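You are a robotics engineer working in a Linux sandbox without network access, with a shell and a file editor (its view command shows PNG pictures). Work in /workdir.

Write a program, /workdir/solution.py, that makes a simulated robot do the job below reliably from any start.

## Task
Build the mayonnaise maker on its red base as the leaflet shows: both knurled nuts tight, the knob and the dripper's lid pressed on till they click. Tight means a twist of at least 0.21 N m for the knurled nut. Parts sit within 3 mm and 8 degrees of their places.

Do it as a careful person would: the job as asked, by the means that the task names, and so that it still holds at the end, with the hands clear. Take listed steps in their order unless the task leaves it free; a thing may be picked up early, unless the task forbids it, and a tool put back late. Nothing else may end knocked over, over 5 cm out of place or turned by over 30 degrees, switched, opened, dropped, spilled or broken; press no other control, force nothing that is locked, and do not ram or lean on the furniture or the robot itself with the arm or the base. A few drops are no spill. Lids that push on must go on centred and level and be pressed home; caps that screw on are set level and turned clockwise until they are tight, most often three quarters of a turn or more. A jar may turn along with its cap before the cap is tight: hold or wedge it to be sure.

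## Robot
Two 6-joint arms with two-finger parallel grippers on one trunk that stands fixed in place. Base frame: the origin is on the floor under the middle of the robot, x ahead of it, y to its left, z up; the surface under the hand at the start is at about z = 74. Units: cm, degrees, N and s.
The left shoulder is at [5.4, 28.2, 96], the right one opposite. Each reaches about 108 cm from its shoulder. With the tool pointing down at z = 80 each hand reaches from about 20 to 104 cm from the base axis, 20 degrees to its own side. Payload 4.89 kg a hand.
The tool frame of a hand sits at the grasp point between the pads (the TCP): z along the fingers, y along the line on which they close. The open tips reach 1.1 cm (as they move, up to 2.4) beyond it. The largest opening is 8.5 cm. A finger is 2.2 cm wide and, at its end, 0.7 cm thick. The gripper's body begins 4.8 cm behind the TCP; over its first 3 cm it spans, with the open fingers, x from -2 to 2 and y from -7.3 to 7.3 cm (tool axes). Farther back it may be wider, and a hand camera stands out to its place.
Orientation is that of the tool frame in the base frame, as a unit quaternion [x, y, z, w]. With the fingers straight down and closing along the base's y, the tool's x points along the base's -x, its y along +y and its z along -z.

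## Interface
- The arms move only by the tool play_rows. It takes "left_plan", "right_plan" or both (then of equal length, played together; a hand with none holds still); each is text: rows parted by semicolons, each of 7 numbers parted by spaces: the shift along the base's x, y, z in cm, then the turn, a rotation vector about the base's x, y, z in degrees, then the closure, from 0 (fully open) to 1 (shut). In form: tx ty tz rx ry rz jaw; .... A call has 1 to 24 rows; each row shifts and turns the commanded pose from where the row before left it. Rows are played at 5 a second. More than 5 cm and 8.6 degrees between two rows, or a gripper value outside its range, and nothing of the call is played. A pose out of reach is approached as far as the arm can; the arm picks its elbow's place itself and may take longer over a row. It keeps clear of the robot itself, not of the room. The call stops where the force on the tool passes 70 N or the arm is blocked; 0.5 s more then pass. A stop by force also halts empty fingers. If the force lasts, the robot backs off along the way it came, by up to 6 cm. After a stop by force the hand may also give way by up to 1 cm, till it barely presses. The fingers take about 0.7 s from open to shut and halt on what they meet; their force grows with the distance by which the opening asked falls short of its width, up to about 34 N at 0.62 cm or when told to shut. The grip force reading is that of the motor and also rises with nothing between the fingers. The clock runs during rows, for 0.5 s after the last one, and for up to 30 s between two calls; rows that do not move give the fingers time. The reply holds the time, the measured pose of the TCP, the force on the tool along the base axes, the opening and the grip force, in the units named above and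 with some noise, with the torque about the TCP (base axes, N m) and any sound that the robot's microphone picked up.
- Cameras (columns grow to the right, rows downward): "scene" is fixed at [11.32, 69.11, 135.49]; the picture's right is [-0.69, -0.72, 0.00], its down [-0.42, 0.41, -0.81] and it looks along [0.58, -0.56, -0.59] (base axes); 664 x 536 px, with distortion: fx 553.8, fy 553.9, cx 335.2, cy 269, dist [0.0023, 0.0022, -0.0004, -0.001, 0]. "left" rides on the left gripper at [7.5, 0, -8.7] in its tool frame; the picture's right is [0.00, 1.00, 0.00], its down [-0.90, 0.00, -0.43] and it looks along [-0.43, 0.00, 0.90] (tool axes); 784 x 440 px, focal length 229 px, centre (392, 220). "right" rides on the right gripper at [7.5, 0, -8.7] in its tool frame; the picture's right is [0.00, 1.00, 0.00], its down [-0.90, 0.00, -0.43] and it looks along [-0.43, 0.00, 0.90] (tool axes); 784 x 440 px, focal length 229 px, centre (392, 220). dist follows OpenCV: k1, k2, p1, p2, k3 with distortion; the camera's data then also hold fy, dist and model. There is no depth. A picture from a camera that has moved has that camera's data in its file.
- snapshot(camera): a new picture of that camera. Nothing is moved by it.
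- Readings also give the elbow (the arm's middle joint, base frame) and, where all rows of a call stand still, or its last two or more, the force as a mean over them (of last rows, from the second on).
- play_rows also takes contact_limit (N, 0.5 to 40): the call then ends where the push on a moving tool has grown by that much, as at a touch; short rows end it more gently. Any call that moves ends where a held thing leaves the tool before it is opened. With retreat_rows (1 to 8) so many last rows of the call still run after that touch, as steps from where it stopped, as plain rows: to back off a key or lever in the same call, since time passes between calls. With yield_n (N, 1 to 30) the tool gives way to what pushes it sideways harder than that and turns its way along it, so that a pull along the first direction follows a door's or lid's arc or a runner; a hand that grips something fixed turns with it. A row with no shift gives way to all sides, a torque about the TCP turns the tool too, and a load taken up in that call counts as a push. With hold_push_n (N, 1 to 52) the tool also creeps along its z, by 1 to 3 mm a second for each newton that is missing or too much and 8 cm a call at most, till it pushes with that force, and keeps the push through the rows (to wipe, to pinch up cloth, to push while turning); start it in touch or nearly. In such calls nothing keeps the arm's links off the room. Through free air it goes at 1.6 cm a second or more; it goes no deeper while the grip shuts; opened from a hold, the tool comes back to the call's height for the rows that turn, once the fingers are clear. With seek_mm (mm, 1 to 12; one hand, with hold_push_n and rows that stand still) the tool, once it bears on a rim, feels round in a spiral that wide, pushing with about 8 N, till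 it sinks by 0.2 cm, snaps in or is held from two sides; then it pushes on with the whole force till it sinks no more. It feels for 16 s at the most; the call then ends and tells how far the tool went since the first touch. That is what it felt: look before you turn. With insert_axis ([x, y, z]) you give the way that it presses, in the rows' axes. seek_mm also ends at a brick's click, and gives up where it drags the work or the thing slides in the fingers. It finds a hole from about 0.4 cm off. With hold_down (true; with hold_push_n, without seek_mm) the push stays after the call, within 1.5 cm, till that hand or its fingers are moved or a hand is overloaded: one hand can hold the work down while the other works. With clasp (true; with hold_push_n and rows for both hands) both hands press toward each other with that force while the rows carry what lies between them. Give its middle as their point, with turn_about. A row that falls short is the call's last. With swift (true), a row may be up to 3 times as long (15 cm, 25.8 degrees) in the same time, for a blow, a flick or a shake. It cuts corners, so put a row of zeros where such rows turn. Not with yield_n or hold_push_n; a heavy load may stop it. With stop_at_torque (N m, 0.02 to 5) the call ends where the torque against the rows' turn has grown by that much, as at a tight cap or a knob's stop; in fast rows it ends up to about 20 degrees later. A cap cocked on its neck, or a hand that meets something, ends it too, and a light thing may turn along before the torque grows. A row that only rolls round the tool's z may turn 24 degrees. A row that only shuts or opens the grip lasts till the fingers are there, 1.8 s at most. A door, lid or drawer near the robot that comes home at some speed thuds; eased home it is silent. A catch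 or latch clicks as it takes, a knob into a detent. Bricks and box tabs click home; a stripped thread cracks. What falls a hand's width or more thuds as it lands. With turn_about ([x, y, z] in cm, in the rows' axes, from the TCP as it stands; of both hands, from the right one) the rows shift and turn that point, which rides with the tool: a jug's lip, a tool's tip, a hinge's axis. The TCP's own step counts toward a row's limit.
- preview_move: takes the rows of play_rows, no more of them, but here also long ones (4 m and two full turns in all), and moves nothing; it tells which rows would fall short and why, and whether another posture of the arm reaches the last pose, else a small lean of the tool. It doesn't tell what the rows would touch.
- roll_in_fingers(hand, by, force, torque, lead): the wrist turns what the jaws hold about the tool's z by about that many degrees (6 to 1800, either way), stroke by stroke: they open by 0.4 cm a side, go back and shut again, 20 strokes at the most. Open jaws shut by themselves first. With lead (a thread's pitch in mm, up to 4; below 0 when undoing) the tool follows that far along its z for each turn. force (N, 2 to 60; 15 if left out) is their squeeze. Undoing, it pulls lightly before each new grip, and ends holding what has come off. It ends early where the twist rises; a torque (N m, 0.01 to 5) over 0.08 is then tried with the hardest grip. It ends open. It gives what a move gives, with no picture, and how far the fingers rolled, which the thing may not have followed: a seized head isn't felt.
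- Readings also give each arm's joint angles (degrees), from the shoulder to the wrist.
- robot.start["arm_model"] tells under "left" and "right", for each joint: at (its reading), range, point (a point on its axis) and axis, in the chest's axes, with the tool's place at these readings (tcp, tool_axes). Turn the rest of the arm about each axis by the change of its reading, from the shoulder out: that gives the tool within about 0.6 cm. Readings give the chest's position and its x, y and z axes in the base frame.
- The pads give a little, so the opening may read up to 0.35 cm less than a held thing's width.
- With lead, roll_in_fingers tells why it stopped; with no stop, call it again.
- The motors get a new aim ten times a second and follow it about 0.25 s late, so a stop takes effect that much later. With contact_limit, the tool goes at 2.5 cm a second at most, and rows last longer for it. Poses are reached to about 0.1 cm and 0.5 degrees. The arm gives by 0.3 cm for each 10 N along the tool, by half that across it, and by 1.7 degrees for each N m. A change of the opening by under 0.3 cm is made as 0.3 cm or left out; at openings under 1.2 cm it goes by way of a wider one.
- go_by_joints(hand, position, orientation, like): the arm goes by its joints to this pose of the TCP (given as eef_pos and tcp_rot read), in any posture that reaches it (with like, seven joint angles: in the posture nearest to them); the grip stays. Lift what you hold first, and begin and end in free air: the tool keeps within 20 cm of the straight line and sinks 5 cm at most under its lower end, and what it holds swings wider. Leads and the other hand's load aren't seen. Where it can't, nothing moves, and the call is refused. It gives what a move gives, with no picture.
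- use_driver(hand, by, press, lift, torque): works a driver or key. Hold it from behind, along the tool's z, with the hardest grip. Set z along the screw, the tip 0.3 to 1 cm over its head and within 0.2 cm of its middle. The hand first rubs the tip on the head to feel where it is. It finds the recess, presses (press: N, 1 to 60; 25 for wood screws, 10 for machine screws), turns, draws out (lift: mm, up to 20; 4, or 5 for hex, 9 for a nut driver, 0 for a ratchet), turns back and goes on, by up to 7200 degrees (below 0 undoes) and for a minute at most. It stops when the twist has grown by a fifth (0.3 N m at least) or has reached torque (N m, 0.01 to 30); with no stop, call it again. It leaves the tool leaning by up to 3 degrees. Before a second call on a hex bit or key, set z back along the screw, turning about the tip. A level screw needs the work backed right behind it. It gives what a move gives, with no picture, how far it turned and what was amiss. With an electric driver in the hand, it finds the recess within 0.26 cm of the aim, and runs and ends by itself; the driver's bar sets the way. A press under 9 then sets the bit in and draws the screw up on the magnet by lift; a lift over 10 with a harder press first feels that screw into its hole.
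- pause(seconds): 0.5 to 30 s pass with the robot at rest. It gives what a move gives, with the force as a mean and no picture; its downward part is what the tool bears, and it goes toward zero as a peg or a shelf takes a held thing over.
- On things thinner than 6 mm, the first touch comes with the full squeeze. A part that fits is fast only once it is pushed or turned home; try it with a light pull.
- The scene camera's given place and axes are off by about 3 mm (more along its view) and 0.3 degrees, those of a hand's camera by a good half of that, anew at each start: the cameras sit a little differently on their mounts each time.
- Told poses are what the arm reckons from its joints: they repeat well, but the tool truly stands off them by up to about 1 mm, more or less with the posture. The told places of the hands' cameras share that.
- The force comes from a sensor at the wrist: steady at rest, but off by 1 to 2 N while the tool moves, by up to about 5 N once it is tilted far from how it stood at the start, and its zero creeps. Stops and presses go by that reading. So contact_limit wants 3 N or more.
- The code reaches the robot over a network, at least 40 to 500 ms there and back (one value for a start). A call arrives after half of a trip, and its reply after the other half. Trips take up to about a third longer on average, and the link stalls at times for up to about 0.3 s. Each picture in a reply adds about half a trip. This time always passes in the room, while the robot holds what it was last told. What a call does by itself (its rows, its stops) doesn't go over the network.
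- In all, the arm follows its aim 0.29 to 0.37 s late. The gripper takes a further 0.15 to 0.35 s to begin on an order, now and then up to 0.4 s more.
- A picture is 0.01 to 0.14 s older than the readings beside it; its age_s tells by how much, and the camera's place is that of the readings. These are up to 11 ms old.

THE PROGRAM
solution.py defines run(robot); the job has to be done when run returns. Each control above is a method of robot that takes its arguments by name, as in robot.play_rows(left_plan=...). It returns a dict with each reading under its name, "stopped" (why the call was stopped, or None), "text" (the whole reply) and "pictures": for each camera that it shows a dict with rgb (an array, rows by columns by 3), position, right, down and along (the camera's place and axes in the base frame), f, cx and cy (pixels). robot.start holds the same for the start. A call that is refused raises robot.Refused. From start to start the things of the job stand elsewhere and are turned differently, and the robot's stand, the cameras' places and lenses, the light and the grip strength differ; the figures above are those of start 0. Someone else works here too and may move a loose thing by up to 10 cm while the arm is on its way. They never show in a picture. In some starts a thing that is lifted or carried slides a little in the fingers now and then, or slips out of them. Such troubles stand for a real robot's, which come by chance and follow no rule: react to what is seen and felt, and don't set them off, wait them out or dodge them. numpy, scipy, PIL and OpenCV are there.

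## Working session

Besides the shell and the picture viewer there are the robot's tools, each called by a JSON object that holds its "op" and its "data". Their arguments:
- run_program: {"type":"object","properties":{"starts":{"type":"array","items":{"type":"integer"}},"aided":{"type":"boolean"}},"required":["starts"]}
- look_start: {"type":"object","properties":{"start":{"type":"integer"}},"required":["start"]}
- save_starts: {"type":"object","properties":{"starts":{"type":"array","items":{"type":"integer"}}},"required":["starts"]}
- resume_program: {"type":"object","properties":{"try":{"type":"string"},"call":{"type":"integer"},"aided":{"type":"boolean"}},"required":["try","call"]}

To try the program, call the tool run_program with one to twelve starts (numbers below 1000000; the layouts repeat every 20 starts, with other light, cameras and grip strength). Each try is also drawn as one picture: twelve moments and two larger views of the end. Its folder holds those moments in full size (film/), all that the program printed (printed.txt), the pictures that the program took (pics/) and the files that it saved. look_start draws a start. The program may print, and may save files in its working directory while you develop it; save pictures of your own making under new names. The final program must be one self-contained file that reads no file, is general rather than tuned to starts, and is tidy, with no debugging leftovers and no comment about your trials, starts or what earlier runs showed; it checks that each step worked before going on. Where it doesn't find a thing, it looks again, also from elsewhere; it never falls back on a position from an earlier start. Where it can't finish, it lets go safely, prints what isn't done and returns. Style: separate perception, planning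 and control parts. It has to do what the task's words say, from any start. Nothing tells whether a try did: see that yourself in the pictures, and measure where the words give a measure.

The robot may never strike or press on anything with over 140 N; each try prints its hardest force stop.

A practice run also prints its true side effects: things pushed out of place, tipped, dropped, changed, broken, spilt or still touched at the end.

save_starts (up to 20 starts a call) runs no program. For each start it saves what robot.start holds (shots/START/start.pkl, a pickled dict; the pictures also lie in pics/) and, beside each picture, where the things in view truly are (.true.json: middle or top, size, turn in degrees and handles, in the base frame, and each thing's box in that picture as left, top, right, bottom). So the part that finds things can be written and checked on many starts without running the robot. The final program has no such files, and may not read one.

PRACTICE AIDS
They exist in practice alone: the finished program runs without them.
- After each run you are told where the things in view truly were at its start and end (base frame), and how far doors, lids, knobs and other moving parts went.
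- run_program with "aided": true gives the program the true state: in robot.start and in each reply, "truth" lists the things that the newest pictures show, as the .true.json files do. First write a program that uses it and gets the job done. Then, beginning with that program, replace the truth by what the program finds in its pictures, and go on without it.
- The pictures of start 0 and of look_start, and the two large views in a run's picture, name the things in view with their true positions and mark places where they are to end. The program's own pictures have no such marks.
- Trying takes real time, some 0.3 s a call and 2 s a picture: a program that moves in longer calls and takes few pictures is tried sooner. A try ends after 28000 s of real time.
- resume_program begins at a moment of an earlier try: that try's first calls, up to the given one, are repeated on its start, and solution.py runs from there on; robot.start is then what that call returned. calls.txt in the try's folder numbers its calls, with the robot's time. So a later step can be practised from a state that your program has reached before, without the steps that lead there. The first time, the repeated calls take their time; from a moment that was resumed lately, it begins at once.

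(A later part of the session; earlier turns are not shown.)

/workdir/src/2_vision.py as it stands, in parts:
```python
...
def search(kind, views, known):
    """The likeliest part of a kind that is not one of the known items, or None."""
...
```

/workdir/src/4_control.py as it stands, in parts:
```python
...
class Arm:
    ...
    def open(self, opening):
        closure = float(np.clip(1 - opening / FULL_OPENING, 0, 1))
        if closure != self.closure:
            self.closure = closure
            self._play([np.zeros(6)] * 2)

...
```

```bash
cd /workdir && cut -c1-190 runs/015_start23/notes.txt | sed -n 1,150p
```

```text
    0.0 #0  clear_hand
    0.0 #0  survey
    8.8 #7   fit base ROUGH [2, 1] sup 0.81 n 396 moved [ 0.15 -0.19 -0.22] [-0.  -0.  -0.8] err [ 0.05 -0.09 -0.22] 0.2 tilt 0
    8.8 #7   calibrate
   29.6 #21    fit base ROUGH [5, 4] sup 0.58 n 372 moved [-0.06 -0.07 -0.04] [-0.   0.   0.1] err [-0.01 -0.16 -0.27] 0.3 tilt 0
   40.3 #28   fit base ROUGH [2, 1] sup 0.81 n 396 moved [-0.03  0.    0.07] [-0. -0. -0.] err [-0.06 -0.04  0.05] 0.1 tilt 0
   40.3 #28   calibrate
   59.7 #40    fit base ROUGH [15, 14] sup 0.89 n 377 moved [0.03 0.14 0.05] [ 0.  -0.  -0.1] err [-0.01  0.1   0.02] 0.0 tilt 0
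   59.7 #40   stock base[ 61.7  11.8  74.1 -88.9] bridge[ 77.3  12.7  73.8 -86.4] deck[ 59.2  36.5  74.2 -88.6] bowl[75.5 39.4 74.  -0.3] gear[50.1  3.9 74.2 -9.4] beater[80.3 -7.  75.2 -4.3
   59.7 #40  ===== 0 bowl
   59.7 #40   approach
   81.7 #43    fit bowl ROUGH [19] sup 0.98 n 120 moved [-0.05  0.02 -0.04] [-0.  0.  0.] err [-0.07 -0.05  0.01] 0.0 tilt 0
   87.0 #47    fit bowl CLOSE [19, 20] sup 0.94 n 209 moved [ 0.01 -0.01 -0.01] [ 0. -0. -0.] err [-0.07 -0.06  0.  ] 0.0 tilt 0
   91.2 #50    inexact [-0.03  0.06 -0.11] [-0.12 -0.46  0.11]
   93.4 #52    fit bowl CLOSE [19, 20, 21] sup 0.87 n 294 moved [ 0.   -0.01  0.02] [ 0. -0. -0.] err [-0.07 -0.07  0.02] 0.0 tilt 0
   97.5 #55    inexact [ 0.04  0.03 -0.03] [0.11 0.11 0.34]
   97.5 #55     -> left pitch 0 yaw -0 -> -29
   99.1 #57   fit bowl GRIPPED [22] sup 0.89 n 70 moved [-0.04 -0.18 -0.  ] [ 0. -0. -0.] err [-0.   -0.04  0.02] 0.0 tilt 0
  103.0 #60   fit bowl SLID [23] sup 0.90 n 69 moved [-0.    0.02 -0.61] [-0.1 -0.  -0. ] err [-0.02  0.   -0.1 ] 0.0 tilt 1
  104.2 #61   locate_host
  106.8 #63    fit bowl SLID [24] sup 0.85 n 69 moved [ 0.01 -0.02  0.03] [ 0. -0. -0.] err [-0.04  0.04  0.02] 0.0 tilt 1
  106.8 #63    fit base CLOSE [24] sup 0.91 n 181 moved [-0.04 -0.11 -0.1 ] [ 0. -0.  0.] err [-0.04 -0.01 -0.05] 0.1 tilt 0
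  108.8 #65   fit bowl SLID [25] sup 0.89 n 70 moved [ 0.   -0.01  0.01] [ 0. -0. -0.] err [-0.01 -0.02  0.  ] 0.0 tilt 0
  115.9 #66   thread_on [0. 0.]
  119.9 #69    inexact [ 0.03  0.04 -0.05] [-0.11 -0.1  -0.05]
  121.8 #70    touch at 5.0 N short [ 0.03 -0.04  0.34] F [-0.3 -0.2  0.5]
  121.8 #70     -> True foot -0.01
  125.3 #72   inspect
  128.4 #75    fit bowl CLOSE [26] sup 0.99 n 120 moved [ 0.04  0.06 -0.05] [-0.  0. -0.] err [-0.06  0.01 -0.1 ] 0.0 tilt 0
  128.4 #75  ===== 1 pillar
  128.4 #75   approach
  132.3 #77    fit pillar ROUGH [27] sup 0.92 n 52 moved [-0.05 -0.09  0.  ] [ 0. -0.  0.] err [-0.04 -0.02  0.05] 0.0 tilt 0
  137.8 #81    fit pillar CLOSE [27, 28] sup 0.89 n 104 moved [ 0.01 -0.01 -0.09] [ 0. -0. -0.] err [-0.04 -0.03 -0.05] 0.0 tilt 0
  142.0 #84    inexact [ 0.05 -0.01  0.07] [ 0.25 -0.02  0.02]
  144.2 #86    fit pillar CLOSE [27, 28, 29] sup 0.83 n 156 moved [0.   0.01 0.01] [ 0. -0. -0.] err [-0.03 -0.03 -0.04] 0.0 tilt 0
  148.4 #89    inexact [-0.04  0.1  -0.  ] [-0.18 -0.16 -0.13]
  148.4 #89     -> left pitch 20 yaw -30 -> -59
  150.1 #91   fit pillar GRIPPED [30] sup 0.86 n 41 moved [-0.01 -0.18 -0.  ] [0. 0. 0.] err [-0.04 -0.11 -0.09] 0.0 tilt 1
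  154.0 #94   fit pillar SLID [31] sup 0.88 n 41 moved [ 0.01 -0.   -0.02] [ 0.  0. -0.] err [ 0.03 -0.11 -0.04] 0.0 tilt 1
  154.0 #94   locate_host
  156.7 #96    fit pillar SLID [32] sup 0.83 n 41 moved [-0.   -0.01  0.03] [0. 0. 0.] err [-0.06 -0.05 -0.02] 0.0 tilt 1
  156.7 #96    fit base CLOSE [32] sup 0.77 n 150 moved [-0.02 -0.02  0.13] [ 0. -0.  0.] err [-0.06 -0.04  0.09] 0.1 tilt 0
  158.5 #98   fit pillar SLID [33] sup 0.86 n 41 moved [ 0.   -0.01 -0.01] [0. 0. 0.] err [ 0.01 -0.14 -0.08] 0.0 tilt 1
  159.7 #99   thread_on [0. 0.]
  170.1 #103    touch at 5.0 N short [ 0.06 -0.02  0.24] F [ 0.6 -0.7  0.8]
  170.1 #103     -> True foot -0.11
  173.5 #105   inspect
  176.4 #108    fit pillar CLOSE [34] sup 0.73 n 38 moved [0.   0.08 0.05] [-0. -0. -0.] err [-0.01  0.    0.03] 0.0 tilt 0
  176.4 #108  ===== 2 pillar
  176.4 #108   approach
  180.7 #110    fit pillar ROUGH [35] sup 0.87 n 52 moved [-0.08 -0.07  0.01] [ 0. -0. -0.] err [-0.09  0.02  0.09] 0.0 tilt 0
  186.1 #114    fit pillar CLOSE [35, 36] sup 0.91 n 104 moved [ 0.02 -0.03 -0.13] [ 0. -0.  0.] err [-0.06 -0.01 -0.03] 0.0 tilt 0
  190.3 #117    inexact [ 0.04 -0.11  0.01] [ 0.14  0.11 -0.03]
  192.3 #119    fit pillar CLOSE [35, 36, 37] sup 0.71 n 156 moved [ 0.   -0.01 -0.01] [ 0. -0. -0.] err [-0.06 -0.02 -0.05] 0.0 tilt 0
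  196.5 #122    inexact [-0.01 -0.05 -0.  ] [-0.25  0.35  0.15]
  196.5 #122     -> left pitch 20 yaw -30 -> -59
  198.1 #124   fit pillar GRIPPED [38] sup 0.85 n 41 moved [ 0.1  -0.08  0.  ] [0. 0. 0.] err [ 0.04  0.   -0.04] 0.0 tilt 0
  201.8 #127   fit pillar SLID [39] sup 0.79 n 41 moved [ 0.01 -0.    0.  ] [ 0.  0. -0.] err [-0.03  0.   -0.09] 0.0 tilt 0
  201.8 #127   locate_host
  203.9 #129    fit pillar SLID [40] sup 0.80 n 41 moved [ 0.   -0.01  0.01] [0. 0. 0.] err [ 0.02 -0.1  -0.09] 0.0 tilt 0
  203.9 #129    fit base CLOSE [40] sup 0.93 n 61 moved [0.03 0.05 0.04] [ 0. -0. -0.] err [-0.03  0.02  0.12] 0.1 tilt 0
  205.6 #131   fit pillar SLID [41] sup 0.77 n 41 moved [ 0.   -0.   -0.01] [ 0.  0. -0.] err [-0.04 -0.08 -0.06] 0.0 tilt 0
  206.9 #132   thread_on [0. 0.]
  210.9 #135    inexact [-0.03  0.07 -0.04] [-0.   -0.3   0.21]
  220.8 #139    touch at 5.0 N short [ 0.06 -0.1   0.64] F [ 0.9 -3.9 -0.8]
  220.8 #140    fit pillar SLID [42] sup 0.59 n 42 moved [ 0.   -0.   -0.24] [0. 0. 0.] err [ 0.05 -0.12 -0.07] 0.0 tilt 1
  220.8 #140     -> True foot 0.05
  224.4 #142   inspect
  227.3 #145    fit pillar CLOSE [43] sup 0.79 n 37 moved [-0.16  0.11  0.02] [-0. -0.  0.] err [-0.08 -0.    0.2 ] 0.0 tilt 0
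  227.3 #145  ===== 3 deck
  227.3 #145   approach
  230.6 #147    fit deck ROUGH [44] sup 0.99 n 212 moved [-0.04  0.03 -0.1 ] [ 0. -0. -0.] err [-0.01  0.04  0.07] -0.6 tilt 0
  235.7 #151    fit deck CLOSE [44, 45] sup 0.99 n 393 moved [ 0.02 -0.01 -0.06] [ 0. -0.  0.] err [0.01 0.03 0.  ] -0.6 tilt 0
  240.1 #154    inexact [ 0.07 -0.02 -0.  ] [0.24 0.08 0.08]
  242.2 #156    fit deck CLOSE [44, 45, 46] sup 0.85 n 545 moved [-0.01  0.   -0.01] [-0. -0. -0.] err [ 0.01  0.03 -0.01] -0.6 tilt 0
  243.8 #157     -> left pitch 0 yaw -89 -> -89
  246.2 #159   fit deck GRIPPED [47] sup 0.95 n 141 moved [-0.04  0.02  0.02] [-0.  -0.1 -0.2] err [-0.04  0.05  0.01] 0.1 tilt 0
  250.1 #162   fit deck SLID [48] sup 0.90 n 139 moved [-0.01 -0.    0.  ] [-0.1 -0.1  0. ] err [0.04 0.01 0.04] -0.3 tilt 0
  250.1 #162   locate_host
  253.1 #164    fit deck SLID [49] sup 0.87 n 139 moved [0.   0.01 0.01] [-0.  -0.1 -0. ] err [-0.01  0.02 -0.02] 0.1 tilt 0
  253.1 #164    fit base CLOSE [49] sup 0.80 n 56 moved [-0.04  0.01 -0.07] [ 0.  -0.  -0.2] err [-0.07  0.03  0.05] -0.0 tilt 0
  256.5 #166    fit deck SLID [50] sup 0.88 n 139 moved [0. 0. 0.] [-0.  0. -0.] err [0.02 0.09 0.05] 0.1 tilt 0
  256.5 #166    fit base CLOSE [49, 50] sup 0.49 n 118 moved [ 0.02 -0.08 -0.06] [0. 0. 0.] err [-0.01 -0.06  0.07] 0.2 tilt 0
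  260.4 #168    fit deck SLID [51] sup 0.32 n 143 moved [ 0.06  0.02 -0.42] [ 0.  -0.1 -1. ] err [0.1  0.02 0.09] -1.4 tilt 4
  260.4 #168    fit deck TWISTED [51] sup 0.81 n 145 moved [ 0.   -0.06 -0.52] [-0.3 -4.2 -0. ] err [ 0.04 -0.06 -0.02] -0.4 tilt 4
  261.9 #169    fit base CLOSE [49, 50, 51] sup 0.42 n 253 moved [ 0.04  0.01 -0.03] [-0.  -0.   0.1] err [0.01 0.03 0.09] 0.2 tilt 0
  265.8 #171    fit deck SLID [52] sup 0.89 n 146 moved [-0.   -0.   -0.02] [ 0.  -0.1 -0. ] err [-0.03  0.04 -0.  ] 0.0 tilt 1
  265.8 #171    fit base CLOSE [49, 50, 51, 52] sup 0.50 n 382 moved [ 0.03 -0.08 -0.04] [-0.   0.   0.1] err [-0.   -0.06  0.09] 0.2 tilt 0
  265.8 #171    SETBACK the base is not where it was
  265.8 #171  clear_hand
  265.8 #171   put_back
  267.2 #173    fit deck SLID [53] sup 0.89 n 145 moved [ 0.  0. -0.] [ 0. -0. -0.] err [-0.02  0.04 -0.  ] 0.0 tilt 1
  273.2 #176    inexact [-0.01 -0.06  0.05] [ 0.06  0.06 -0.  ]
  282.4 #178    touch at 8.0 N short [ 0.06 -0.02  0.33] F [-0.4  0.2 -0.7]
  294.4 #182  survey
  314.9 #196   stock base[ 61.7  11.7  74.1 -88.9] bridge[ 77.2  12.4  74.1 -86.3] deck[ 59.2  36.5  74.2 -88.7] gear[50.1  3.9 74.2 -9.5] dripper[ 85.2 -17.3  82.2  -0. ] nut[ 66.6 -13.8  7
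  314.9 #196  ===== 3 deck
  314.9 #196   approach
  327.4 #199    fit deck ROUGH [60] sup 0.99 n 213 moved [ 0.01  0.04 -0.11] [-0. -0. -0.] err [0.05 0.05 0.09] 0.3 tilt 0
  332.4 #203    fit deck CLOSE [60, 61] sup 0.99 n 394 moved [-0.02  0.01 -0.08] [-0.  -0.  -0.1] err [0.03 0.06 0.01] 0.2 tilt 0
  338.7 #208    fit deck CLOSE [60, 61, 62] sup 0.89 n 546 moved [-0.  0. -0.] [-0. -0. -0.] err [0.03 0.06 0.01] 0.2 tilt 0
  343.0 #211    inexact [-0.07  0.01 -0.03] [-0.05  0.03  0.26]
  343.0 #211     -> left pitch 0 yaw -89 -> -89
  344.7 #213   fit deck GRIPPED [63] sup 0.95 n 141 moved [-0.04 -0.01  0.  ] [-0.  -0.  -0.2] err [-0.    0.05  0.01] 0.0 tilt 0
  348.5 #216   fit deck SLID [64] sup 0.88 n 140 moved [-0.01 -0.01 -0.01] [-0.1 -0.1  0. ] err [-0.    0.03  0.02] -0.0 tilt 0
  348.5 #216   locate_host
  351.4 #218    fit deck SLID [65] sup 0.84 n 140 moved [0.   0.01 0.01] [-0. -0. -0.] err [-0.02  0.04  0.06] 0.0 tilt 0
  351.4 #218    fit base CLOSE [65] sup 0.83 n 58 moved [ 0.01  0.01 -0.05] [-0.  0. -0.] err [-0.02  0.03  0.07] 0.1 tilt 0
  354.9 #220    fit deck SLID [66] sup 0.88 n 139 moved [ 0. -0.  0.] [-0.   0.  -0.1] err [-0.02  0.02  0.04] -0.1 tilt 1
  354.9 #220    fit base CLOSE [65, 66] sup 0.54 n 118 moved [ 0.01 -0.06 -0.06] [0. 0. 0.] err [-0.02 -0.04  0.06] 0.1 tilt 0
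  357.3 #222   fit deck SLID [67] sup 0.91 n 139 moved [ 0. -0.  0.] [-0.  0. -0.] err [-0.02  0.05  0.04] -0.0 tilt 0
  358.7 #223   thread_on [0. 0.]
  362.7 #226    inexact [0.02 0.01 0.02] [-0.19 -0.19 -0.13]
  368.8 #229    touch at 5.0 N short [0.01 0.01 0.36] F [0.1 0.2 1. ]
  368.8 #229     -> True foot 0.05
  372.7 #231   inspect
  375.2 #234    fit deck CLOSE [68] sup 0.93 n 189 moved [-0.01 -0.03 -0.08] [-0. -0. -0.] err [-0.    0.06  0.02] -0.0 tilt 0
  375.2 #234  ===== 4 beater
  375.2 #234   approach
  384.0 #237    fit beater ROUGH [69] sup 0.94 n 63 moved [-0.05  0.   -0.03] [ 0. -0. -0.] err [0.02 0.1  0.03] -0.2 tilt 0
  389.7 #241    fit beater CLOSE [69, 70] sup 0.55 n 121 moved [ 0.   -0.02  0.1 ] [ 0.  -0.   0.2] err [0.02 0.08 0.13] 0.0 tilt 0
  394.2 #244    inexact [-0.06 -0.04  0.  ] [0.08 0.15 0.  ]
  396.0 #246    fit beater CLOSE [69, 70, 71] sup 0.46 n 185 moved [ 0.01 -0.   -0.03] [ 0.  -0.  -0.1] err [0.03 0.08 0.1 ] -0.1 tilt 0
  400.4 #249    inexact [ 0.02  0.05 -0.04] [0.08 0.15 0.  ]
  400.4 #249     -> right pitch 10 yaw 11 -> 16
  402.0 #251   fit beater GRIPPED [72] sup 0.46 n 39 moved [-0.03 -0.   -0.01] [-0. -0.  0.] err [-0.    0.08  0.09] -0.0 tilt 0
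  408.1 #254   fit beater SLID [73] sup 0.69 n 39 moved [ 0.02 -0.   -0.03] [ 0.   0.  -0.1] err [-0.03  0.1  -0.  ] -0.1 tilt 0
  408.1 #254   locate_host
  410.8 #256    fit beater SLID [74] sup 0.60 n 39 moved [ 0.01  0.   -0.01] [-0.   0.   0.1] err [0.05 0.08 0.04] -0.1 tilt 0
  410.8 #256    fit deck CLOSE [74] sup 0.88 n 210 moved [0.02 0.12 0.09] [ 0. -0. -0.] err [0.02 0.18 0.11] -0.0 tilt 0
  412.6 #258   fit beater SLID [75] sup 0.48 n 39 moved [ 0.01 -0.01 -0.01] [0. 0. 0.] err [-0.01  0.08  0.03] -0.6 tilt 0
  412.6 #258   fit beater TWISTED [75] sup 0.53 n 39 moved [ 0.06  0.14 -0.  ] [ 1.  -0.4  3. ] err [0.04 0.23 0.03] 2.3 tilt 0
  415.9 #259   thread_on [0. 0.]
  419.9 #262    inexact [-0.02 -0.04  0.01] [-0.19  0.37  0.18]
  427.6 #265    touch at 5.0 N short [-0.05 -0.01  0.29] F [0.3 0.1 0. ]
  427.6 #265     -> True foot -0.06
  431.0 #267   inspect
  433.7 #270    fit beater CLOSE [76] sup 0.86 n 62 moved [ 0.01  0.04 -0.09] [ 0.   0.  -0.2] err [ 0.03  0.18 -0.03] -0.4 tilt 0
  433.7 #270  ===== 5 beater
  433.7 #270   approach
  437.6 #272    fit beater ROUGH [77] sup 0.89 n 60 moved [-0.    0.01 -0.03] [-0.  -0.   0.7] err [0.12 0.1  0.06] -0.1 tilt 0
  442.7 #276    fit beater CLOSE [77, 78] sup 0.66 n 119 moved [ 0.   -0.02 -0.01] [-0.  -0.   0.1] err [0.12 0.08 0.05] 0.0 tilt 0
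  447.2 #279    inexact [ 0.05 -0.   -0.02] [ 0.14 -0.36  0.29]
  449.0 #281    fit beater CLOSE [77, 78, 79] sup 0.54 n 180 moved [ 0.  0. -0.] [-0. -0. -0.] err [0.12 0.09 0.05] 0.0 tilt 0
  453.5 #284     -> right pitch 10 yaw -4 -> 76
  455.2 #286   fit beater GRIPPED [80] sup 0.48 n 37 moved [-0.01  0.05 -0.  ] [-0. -0. -0.] err [0.12 0.14 0.04] -0.0 tilt 0
  461.3 #289   fit beater SLID [81] sup 0.68 n 37 moved [ 0.01  0.   -0.03] [0.  0.  0.1] err [ 0.11  0.06 -0.07] 0.1 tilt 0
  461.3 #289   locate_host
  464.6 #291    fit beater SLID [82] sup 0.63 n 37 moved [-0.    0.01 -0.  ] [-0.  0. -0.] err [ 0.04  0.05 -0.04] -0.2 tilt 0
  464.6 #291    fit deck CLOSE [82] sup 0.93 n 163 moved [-0.01 -0.04  0.06] [ 0. -0.  0.] err [0.01 0.14 0.17] 0.0 tilt 0
```

```bash
cd /workdir && cat > nt.py <<'E'
import sys,re,glob
"""notable lines of notes"""
def notable(l):
    m=re.search(r'fit (\w+) (\w+) .*sup ([\d.]+)',l)
    if m:
        mv=[abs(float(x)) for x in re.search(r'moved \[(.*?)\]',l).group(1).split()]
        e=re.search(r'err \[(.*?)\]',l);er=[abs(float(x)) for x in e.group(1).split()] if e else [0]
        return float(m.group(3))<(.4 if m.group(1)=='beater' else .55) or max(mv)>.28 or max(er)>.28
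    if 'inexact' in l or re.search(r'#\d+ +(approach|locate_host|inspect|square_up|mesh|calibrate|clear_hand|survey|-> (left|right))',l): return False
    if re.search(r'thread_on \[0. 0.\]|-> True foot -?0\.[01]',l): return False
    m=re.search(r'touch at 5.0 N short \[(.*?)\]',l)
    if m and float(m.group(1).split()[2])<.5: return False
    return True
if __name__=='__main__':
    t0=float(sys.argv[2]) if len(sys.argv)>2 else 0
    for l in open(sys.argv[1]+'/notes.txt'):
        try:
            if float(l.split()[0])<t0: continue
        except: pass
        if notable(l): print(re.sub(r' +',' ',l.rstrip())[:330 if 'roll' in l else 170])
E
python3 nt.py runs/015_start23 465
```

```text
 483.1 #302 ===== 6 gear
 492.7 #308 fit gear CLOSE [85, 86] sup 0.72 n 249 moved [-0.03 0.02 -0.36] [ 0. -0. 0.3] err [ 0.12 0.13 -0.13] -0.5 tilt 0
 525.0 #330 touch at 5.0 N short [-0.06 -0. 1.14] F [-0.1 0.4 0.9]
 530.7 #335 touch at 5.0 N short [-0.02 0.09 1.33] F [0.3 0.1 0.2]
 536.1 #339 touch at 5.0 N short [-0.04 -0.07 1.31] F [0.1 0.5 0.4]
 551.5 #350 ===== 7 spacer
 600.9 #385 ===== 8 spacer
 605.9 #387 fit spacer ROUGH [102] sup 0.94 n 32 moved [0.14 0.06 0. ] [-0. -0. 0.] err [-17.07 -20.02 -0.89] 0.0 tilt 0
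 611.7 #391 fit spacer CLOSE [102, 103] sup 0.63 n 64 moved [-0.01 -0. 0.02] [ 0. -0. -0.] err [-17.08 -20.03 -0.87] 0.0 tilt 0
 618.0 #396 fit spacer CLOSE [102, 103, 104] sup 0.42 n 96 moved [-0.01 -0. -0.01] [0. 0. 0.] err [-17.09 -20.03 -0.89] 0.0 tilt 0
 623.7 #401 fit spacer GRIPPED [105] sup 0.72 n 24 moved [-0.06 0.05 0. ] [-0. 0. -0.] err [-17.15 -19.98 -0.88] 0.0 tilt 0
 627.5 #404 fit spacer SLID [106] sup 0.71 n 23 moved [-0.02 0.01 0.09] [-0. 0. 0.] err [-17.2 -19.97 17.3 ] 0.0 tilt 0
 630.6 #406 fit spacer SLID [107] sup 0.45 n 24 moved [-0.02 -0.01 -0.03] [-0. 0. -0.] err [ 4.95 -13.97 6.5 ] 0.0 tilt 0
 630.6 #406 fit spacer TWISTED [107] sup 0.64 n 24 moved [-0.16 -0.14 0.2 ] [1.7 1.4 0. ] err [ 4.81 -14.11 6.73] 0.0 tilt 0
 632.2 #408 fit spacer SLID [108] sup 0.58 n 23 moved [-0.01 0.01 0.03] [-0. 0. -0.] err [ 0.45 -16.93 6.54] 0.0 tilt 0
 638.9 #413 touch at 5.0 N short [ 0. -0. 1.5] F [-0.2 0.4 1.3]
 638.9 #414 fit spacer SLID [109] sup 0.70 n 23 moved [-0. -0.02 -0. ] [0. 0. 0.] err [ 0.44 -16.85 5.01] 0.0 tilt 0
 640.0 #415 -> False foot 5.22
 640.0 #415 thread_on [0.1 0. ]
 645.3 #419 touch at 5.0 N short [-0.08 -0.03 1.57] F [-0.4 0.7 0.8]
 645.3 #420 fit spacer SLID [110] sup 0.68 n 24 moved [-0.01 -0.01 0.02] [-0. 0. -0.] err [ 0.47 -16.87 5.09] 0.0 tilt 0
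 646.3 #421 -> False foot 5.15
 646.3 #421 thread_on [0. 0.1]
 651.6 #425 touch at 5.0 N short [-0.02 -0.05 1.57] F [0.7 0.4 0.5]
 651.6 #426 fit spacer SLID [111] sup 0.84 n 23 moved [-0.01 -0.01 0.02] [-0. 0. 0.] err [ 0.44 -16.79 5.1 ] 0.0 tilt 0
 652.6 #427 -> False foot 5.19
 652.6 #427 thread_on [-0.1 0. ]
 657.9 #431 touch at 5.0 N short [ 0.07 -0.05 1.56] F [0.6 0.6 0.8]
 657.9 #432 fit spacer SLID [112] sup 0.64 n 24 moved [-0.01 0. 0.02] [-0. 0. -0.] err [ 0.43 -16.86 5.09] 0.0 tilt 0
 659.0 #433 -> False foot 5.21
 659.0 #433 thread_on [-0. -0.1]
 664.2 #437 touch at 5.0 N short [0.01 0.06 1.63] F [0.3 1.2 0.1]
 664.2 #438 fit spacer SLID [113] sup 0.75 n 24 moved [-0. -0.02 0.01] [ 0. 0. -0.] err [ 0.48 -16.87 5.15] 0.0 tilt 0
 665.3 #439 -> False foot 5.17
 665.3 #439 thread_on [0.14 0.14]
 670.4 #443 touch at 5.0 N short [-0.07 -0.04 1.71] F [0.6 0.8 0.8]
 670.4 #444 fit spacer SLID [114] sup 0.90 n 23 moved [-0.01 -0. 0.01] [-0. 0. -0.] err [ 0.53 -16.72 5.23] 0.0 tilt 0
 671.5 #445 -> False foot 5.22
 671.5 #445 thread_on [-0.14 0.14]
 676.6 #449 touch at 5.0 N short [-0.04 0.07 1.73] F [0.2 0.3 1.1]
 676.6 #450 fit spacer SLID [115] sup 0.84 n 23 moved [-0. -0.01 0.01] [-0. 0. 0.] err [ 0.28 -16.62 5.25] 0.0 tilt 0
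 677.7 #451 -> False foot 5.24
 677.7 #451 thread_on [-0.14 -0.14]
 682.9 #455 touch at 5.0 N short [-0.06 -0.02 1.69] F [0.1 0.6 0. ]
 682.9 #456 fit spacer SLID [116] sup 0.71 n 24 moved [-0.01 0.01 0.03] [-0. 0. -0.] err [ 0.26 -16.96 5.23] 0.0 tilt 0
 683.9 #457 -> False foot 5.24
 683.9 #457 thread_on [ 0.14 -0.14]
 689.0 #461 touch at 5.0 N short [-0.02 -0.03 1.79] F [0.1 0.5 1.1]
 689.0 #462 fit spacer SLID [117] sup 0.80 n 24 moved [-0.01 -0. 0. ] [-0. 0. 0.] err [ 0.58 -16.99 5.3 ] 0.0 tilt 0
 690.1 #463 -> False foot 5.30
 690.1 #463 SETBACK the spacer does not go into its place
 690.1 #463 put_back
 691.3 #465 fit spacer SLID [118] sup 0.62 n 24 moved [-0.01 0.01 0. ] [-0. 0. 0.] err [ 0.56 -17.01 6.39] 0.0 tilt 0
 706.1 #470 touch at 8.0 N short [0. 0.01 0.48] F [0.2 0.1 0.5]
 738.1 #489 stock base[ 61.7 11.8 74. -88.9] bridge[ 77.3 12.8 73.8 -86.3] dripper[ 85.3 -17.3 82.2 -0. ] nut[ 66.5 -13.8 75.1 2.4] nut[66.8 -5.9 75.3 -0.1] lid[79.9 26.2
 738.1 #489 ===== 8 spacer
 744.0 #491 fit spacer ROUGH [125] sup 0.91 n 32 moved [-0.02 -0.17 0. ] [-0. -0. 0.] err [-17.12 -20.13 -0.66] 0.0 tilt 0
 750.3 #495 fit spacer CLOSE [125, 126] sup 0.00 n 64 moved [ 0. -0. 0.] [-0. -0. -0.] err [-17.12 -20.13 -0.66] 0.0 tilt 0
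 750.3 #495 SETBACK the spacer is not where it was
 800.9 #525 stock base[ 61.7 11.8 74. -88.9] dripper[ 85.3 -17.3 82.1 -0. ] nut[ 66.5 -13.8 75.2 1.9] nut[66.9 -5.8 75.3 1.2] lid[79.8 26.2 74.1 0. ] crank[ 52.4 -9.2 74.
 800.9 #525 ===== 8 spacer
 849.9 #559 ===== 9 bridge
 885.0 #583 fit bridge SLID [154] sup 0.92 n 111 moved [-0. -0. -0.38] [-0. 0. -0.] err [-0.01 0.03 -0.05] -0.1 tilt 0
 904.2 #597 ===== 10 nut
 929.7 #615 heard: thud
 929.7 #615 STOPPED play_rows stopped in row 6 (left hand): the held thing left the tool; the commanded pose is now the measured one
 929.7 #615 SETBACK stopped in row 6 (left hand): the held thing left the tool; the commanded pose is now the measured one
 952.4 #630 stock base[ 61.7 11.6 74.1 -88.8] dripper[ 85.2 -17.3 82.2 -0. ] nut[ 66.6 -13.8 75.1 2.3] lid[79.9 26.2 74.1 -0. ] crank[ 52.4 -9.2 73.8 -81.8] nut[48.2 2.9 
 952.4 #630 ===== 10 nut
 962.8 #636 fit nut CLOSE [167, 168] sup 0.48 n 138 moved [-0.01 0.02 0.08] [ 0. -0. 0.] err [-0. 0.1 -0.06] 0.0 tilt 180
 968.9 #641 fit nut CLOSE [167, 168, 169] sup 0.62 n 207 moved [ 0.01 -0. -0.46] [ 0. 0. -0.] err [ 0.01 0.1 -0.52] 0.0 tilt 180
 975.2 #646 fit nut GRIPPED [170] sup 0.63 n 58 moved [-0.07 0.11 -0. ] [-0. 0. -0.] err [ 0.04 0.11 -0.52] 0.0 tilt 180
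 979.0 #649 fit nut SLID [171] sup 0.67 n 57 moved [-0. 0. 0.01] [ 0. -0. 0.] err [-0.05 0.08 -0.55] 0.0 tilt 180
 981.9 #651 fit nut SLID [172] sup 0.50 n 58 moved [ 0.01 -0.01 0.02] [ 0. -0. -0.] err [-0.04 -0.06 -0.43] 0.0 tilt 180
 981.9 #651 fit nut TWISTED [172] sup 0.52 n 58 moved [ 0.01 -0.05 0.09] [ 0.2 -0.1 0. ] err [-0.04 -0.1 -0.36] 0.0 tilt 180
 983.5 #653 fit nut SLID [173] sup 0.49 n 58 moved [-0. -0.01 0.01] [ 0. -0. -0.] err [-0.02 0.02 -0.42] 0.0 tilt 180
 983.5 #653 fit nut TWISTED [173] sup 0.50 n 58 moved [-0.01 0.03 -0.02] [ 0.5 -0.4 -0. ] err [-0.03 0.06 -0.45] 0.0 tilt 180
 991.2 #658 -> True foot -0.33
 996.0 #662 fit nut CLOSE [174] sup 0.78 n 69 moved [ 0.01 -0.02 0.09] [-0. 0. 0.] err [-0.06 -0.04 -0.32] 0.0 tilt 180
 996.0 #662 tighten
 1004.9 #665 fit nut ROUGH [175] sup 0.80 n 69 moved [-0. 0.02 -0.02] [ 0. 0. -0.] err [-0.06 -0.03 -0.34] 0.0 tilt 180
 1009.4 #669 fit nut CLOSE [175, 176] sup 0.73 n 138 moved [ 0.02 -0.03 -0.18] [-0. -0. 0.] err [-0.05 -0.05 -0.52] 0.0 tilt 180
 1015.5 #674 fit nut CLOSE [175, 176, 177] sup 0.68 n 207 moved [-0. -0.01 0.02] [-0. -0. 0.] err [-0.05 -0.06 -0.5 ] 0.0 tilt 180
 1086.5 #678 roll None | t: 1086.5 / left_eef_pos: [61.49, 20.17, 91.93] / left_tcp_rot: [0.982, 0.19, -0.002, -0.007] / left_contact_force: [-0.2, 0.0, 0.3] / left_mean force: [-0.14, -0.02, 0.41] / left_wrist_torque: [-0.01, -0.06, -0.02] / left_width: 4.12 / left_finger_force: 0.1 / left_joint angles: [8.8, 20.0, 0.0, 100.2, 
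 1156.1 #682 roll None | t: 1156.1 / left_eef_pos: [61.49, 20.18, 91.77] / left_tcp_rot: [0.981, 0.195, 0.003, -0.001] / left_contact_force: [-0.3, 0.1, 0.4] / left_mean force: [-0.19, -0.02, 0.52] / left_wrist_torque: [-0.01, -0.06, -0.03] / left_width: 4.12 / left_finger_force: 0.1 / left_joint angles: [8.6, 19.7, 0.0, 101.2, 
 1195.7 #686 roll the twist at the wrist rose to the torque asked for | t: 1195.7 / left_eef_pos: [61.45, 20.17, 91.95] / left_tcp_rot: [0.198, 0.98, 0.004, 0.001] / left_contact_force: [0.0, 0.0, 0.4] / left_mean force: [-0.01, -0.02, 0.33] / left_wrist_torque: [-0.03, 0.0, -0.01] / left_width: 4.15 / left_finger_force: 0.1 / l
 1200.1 #690 ===== 11 nut
 1203.5 #692 fit nut ROUGH [179] sup 0.95 n 69 moved [-0.11 -0.1 -0.03] [ 0. -0. 0.1] err [ 4.98 -34.09 -14.33] 0.0 tilt 180
 1209.1 #696 fit nut CLOSE [179, 180] sup 0.90 n 138 moved [-0.02 -0.02 0.04] [-0. -0. -0.] err [ 4.96 -34.1 -14.28] 0.0 tilt 180
 1215.2 #701 fit nut CLOSE [179, 180, 181] sup 0.81 n 207 moved [-0. 0. 0.01] [-0. -0. -0.] err [ 4.96 -34.1 -14.27] 0.0 tilt 180
 1219.8 #705 fit nut GRIPPED [182] sup 0.84 n 60 moved [-0.01 -0.03 0.01] [-0. -0. 0.] err [ 4.95 -34.13 -14.26] 0.0 tilt 180
 1223.6 #708 fit nut SLID [183] sup 0.76 n 60 moved [-0.01 -0. 0.03] [-0. -0. -0.] err [ 4.95 -34.13 2.99] 0.0 tilt 180
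 1226.5 #710 fit nut SLID [184] sup 0.75 n 60 moved [0. 0.02 0.06] [-0. -0. 0.] err [ 0.18 -22.4 2.95] 0.0 tilt 180
 1228.0 #712 fit nut SLID [185] sup 0.75 n 61 moved [-0. 0.02 0.03] [-0. -0. -0.] err [ 0.32 -16.97 2.98] 0.0 tilt 180
 1238.5 #720 fit nut CLOSE [186] sup 0.94 n 69 moved [ 0.05 -0.01 -0.08] [ 0. 0. -0.] err [ 0.35 -16.99 0.68] 0.0 tilt 180
 1238.5 #720 tighten
 1242.0 #722 fit nut ROUGH [187] sup 0.94 n 69 moved [-0.01 -0.05 0.02] [ 0. -0. -0.] err [ 0.35 -17.04 0.7 ] 0.0 tilt 180
 1246.3 #726 fit nut CLOSE [187, 188] sup 0.86 n 138 moved [-0. -0.02 -0.02] [ 0. -0. -0.] err [ 0.35 -17.06 0.68] 0.0 tilt 180
 1252.3 #731 fit nut CLOSE [187, 188, 189] sup 0.85 n 207 moved [-0. -0. -0.] [ 0. -0. 0.] err [ 0.34 -17.07 0.68] 0.0 tilt 180
 1326.2 #736 roll None | t: 1326.2 / left_eef_pos: [61.93, 3.16, 92.65] / left_tcp_rot: [0.998, 0.055, 0.005, -0.001] / left_contact_force: [-0.1, 0.3, -0.2] / left_mean force: [-0.15, 0.39, 0.02] / left_wrist_torque: [-0.04, -0.01, -0.04] / left_width: 4.12 / left_finger_force: 0.1 / left_joint angles: [23.5, 29.5, 0.0, 85.0, 1
 1390.1 #737 roll None | t: 1390.1 / left_eef_pos: [61.83, 3.18, 92.5] / left_tcp_rot: [0.998, 0.059, 0.003, 0.008] / left_contact_force: [-0.1, 0.4, 0.3] / left_mean force: [-0.14, 0.35, 0.3] / left_wrist_torque: [-0.06, -0.01, -0.02] / left_width: 4.12 / left_finger_force: 0.0 / left_joint angles: [23.2, 29.2, 0.0, 85.7, 115.6
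 1426.4 #738 roll the twist at the wrist rose to the torque asked for | t: 1426.4 / left_eef_pos: [61.87, 3.18, 92.41] / left_tcp_rot: [-0.135, 0.991, -0.004, 0.005] / left_contact_force: [0.3, 0.5, 0.6] / left_mean force: [0.16, 0.81, 0.49] / left_wrist_torque: [-0.09, 0.02, 0.0] / left_width: 4.15 / left_finger_force: 0.1 / le
 1429.7 #741 fit nut CLOSE [190] sup 0.99 n 69 moved [-0.03 -0.1 0.01] [ 0. 0. -0.] err [ 0.34 -17.07 -0.07] 0.0 tilt 180
 1429.7 #741 ===== 12 dripper
 1462.3 #763 fit dripper SLID [196] sup 0.48 n 49 moved [-0. -0.01 0.02] [0. 0. 0.] err [ 0.05 0.14 -0.11] 0.0 tilt 0
 1462.3 #763 fit dripper TWISTED [196] sup 0.47 n 48 moved [ 0. -0.06 -0.4 ] [-2.2 3.5 0. ] err [ 0.05 0.09 -0.53] 0.0 tilt 0
 1463.9 #765 fit dripper SLID [197] sup 0.41 n 50 moved [0.01 0. 0.05] [ 0. 0. -0.] err [ 0.06 0.09 -0.05] 0.0 tilt 0
 1463.9 #765 fit dripper TWISTED [197] sup 0.39 n 47 moved [ 0.31 -0.05 -0.81] [-2.1 1.3 0. ] err [ 0.37 0.04 -0.91] 0.0 tilt 0
 1475.0 #771 -> True foot -0.22
 1481.0 #776 ===== 13 lid
 1527.1 #809 press_home
 1536.8 #815 touch at 4.0 N short [ 0.04 -0.04 0.69] F [0.3 0.7 1.4]
 1542.2 #817 heard: snap
 1547.8 #822 ===== 14 crank
 1595.1 #859 ===== 15 knob
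 1595.1 #859 SETBACK no knob is to be seen
 1617.3 #874 stock base[ 61.6 11.7 73.9 -88.5]
 1617.3 #874 ===== 15 knob
 1617.3 #874 SETBACK no knob is to be seen
 1655.2 #901 stock base[ 61.6 11.7 73.9 -88.5]
 1655.2 #901 ===== 15 knob
 1655.2 #901 SETBACK no knob is to be seen
 1693.5 #928 SETBACK the base is not to be seen
 1731.8 #955 stock base[ 61.6 11.7 73.9 -88.5]
 1731.8 #955 ===== 15 knob
 1731.8 #955 SETBACK no knob is to be seen
 1770.0 #982 stock base[ 61.6 11.7 73.9 -88.5]
 1770.0 #982 ===== 15 knob
 1770.0 #982 SETBACK no knob is to be seen
```

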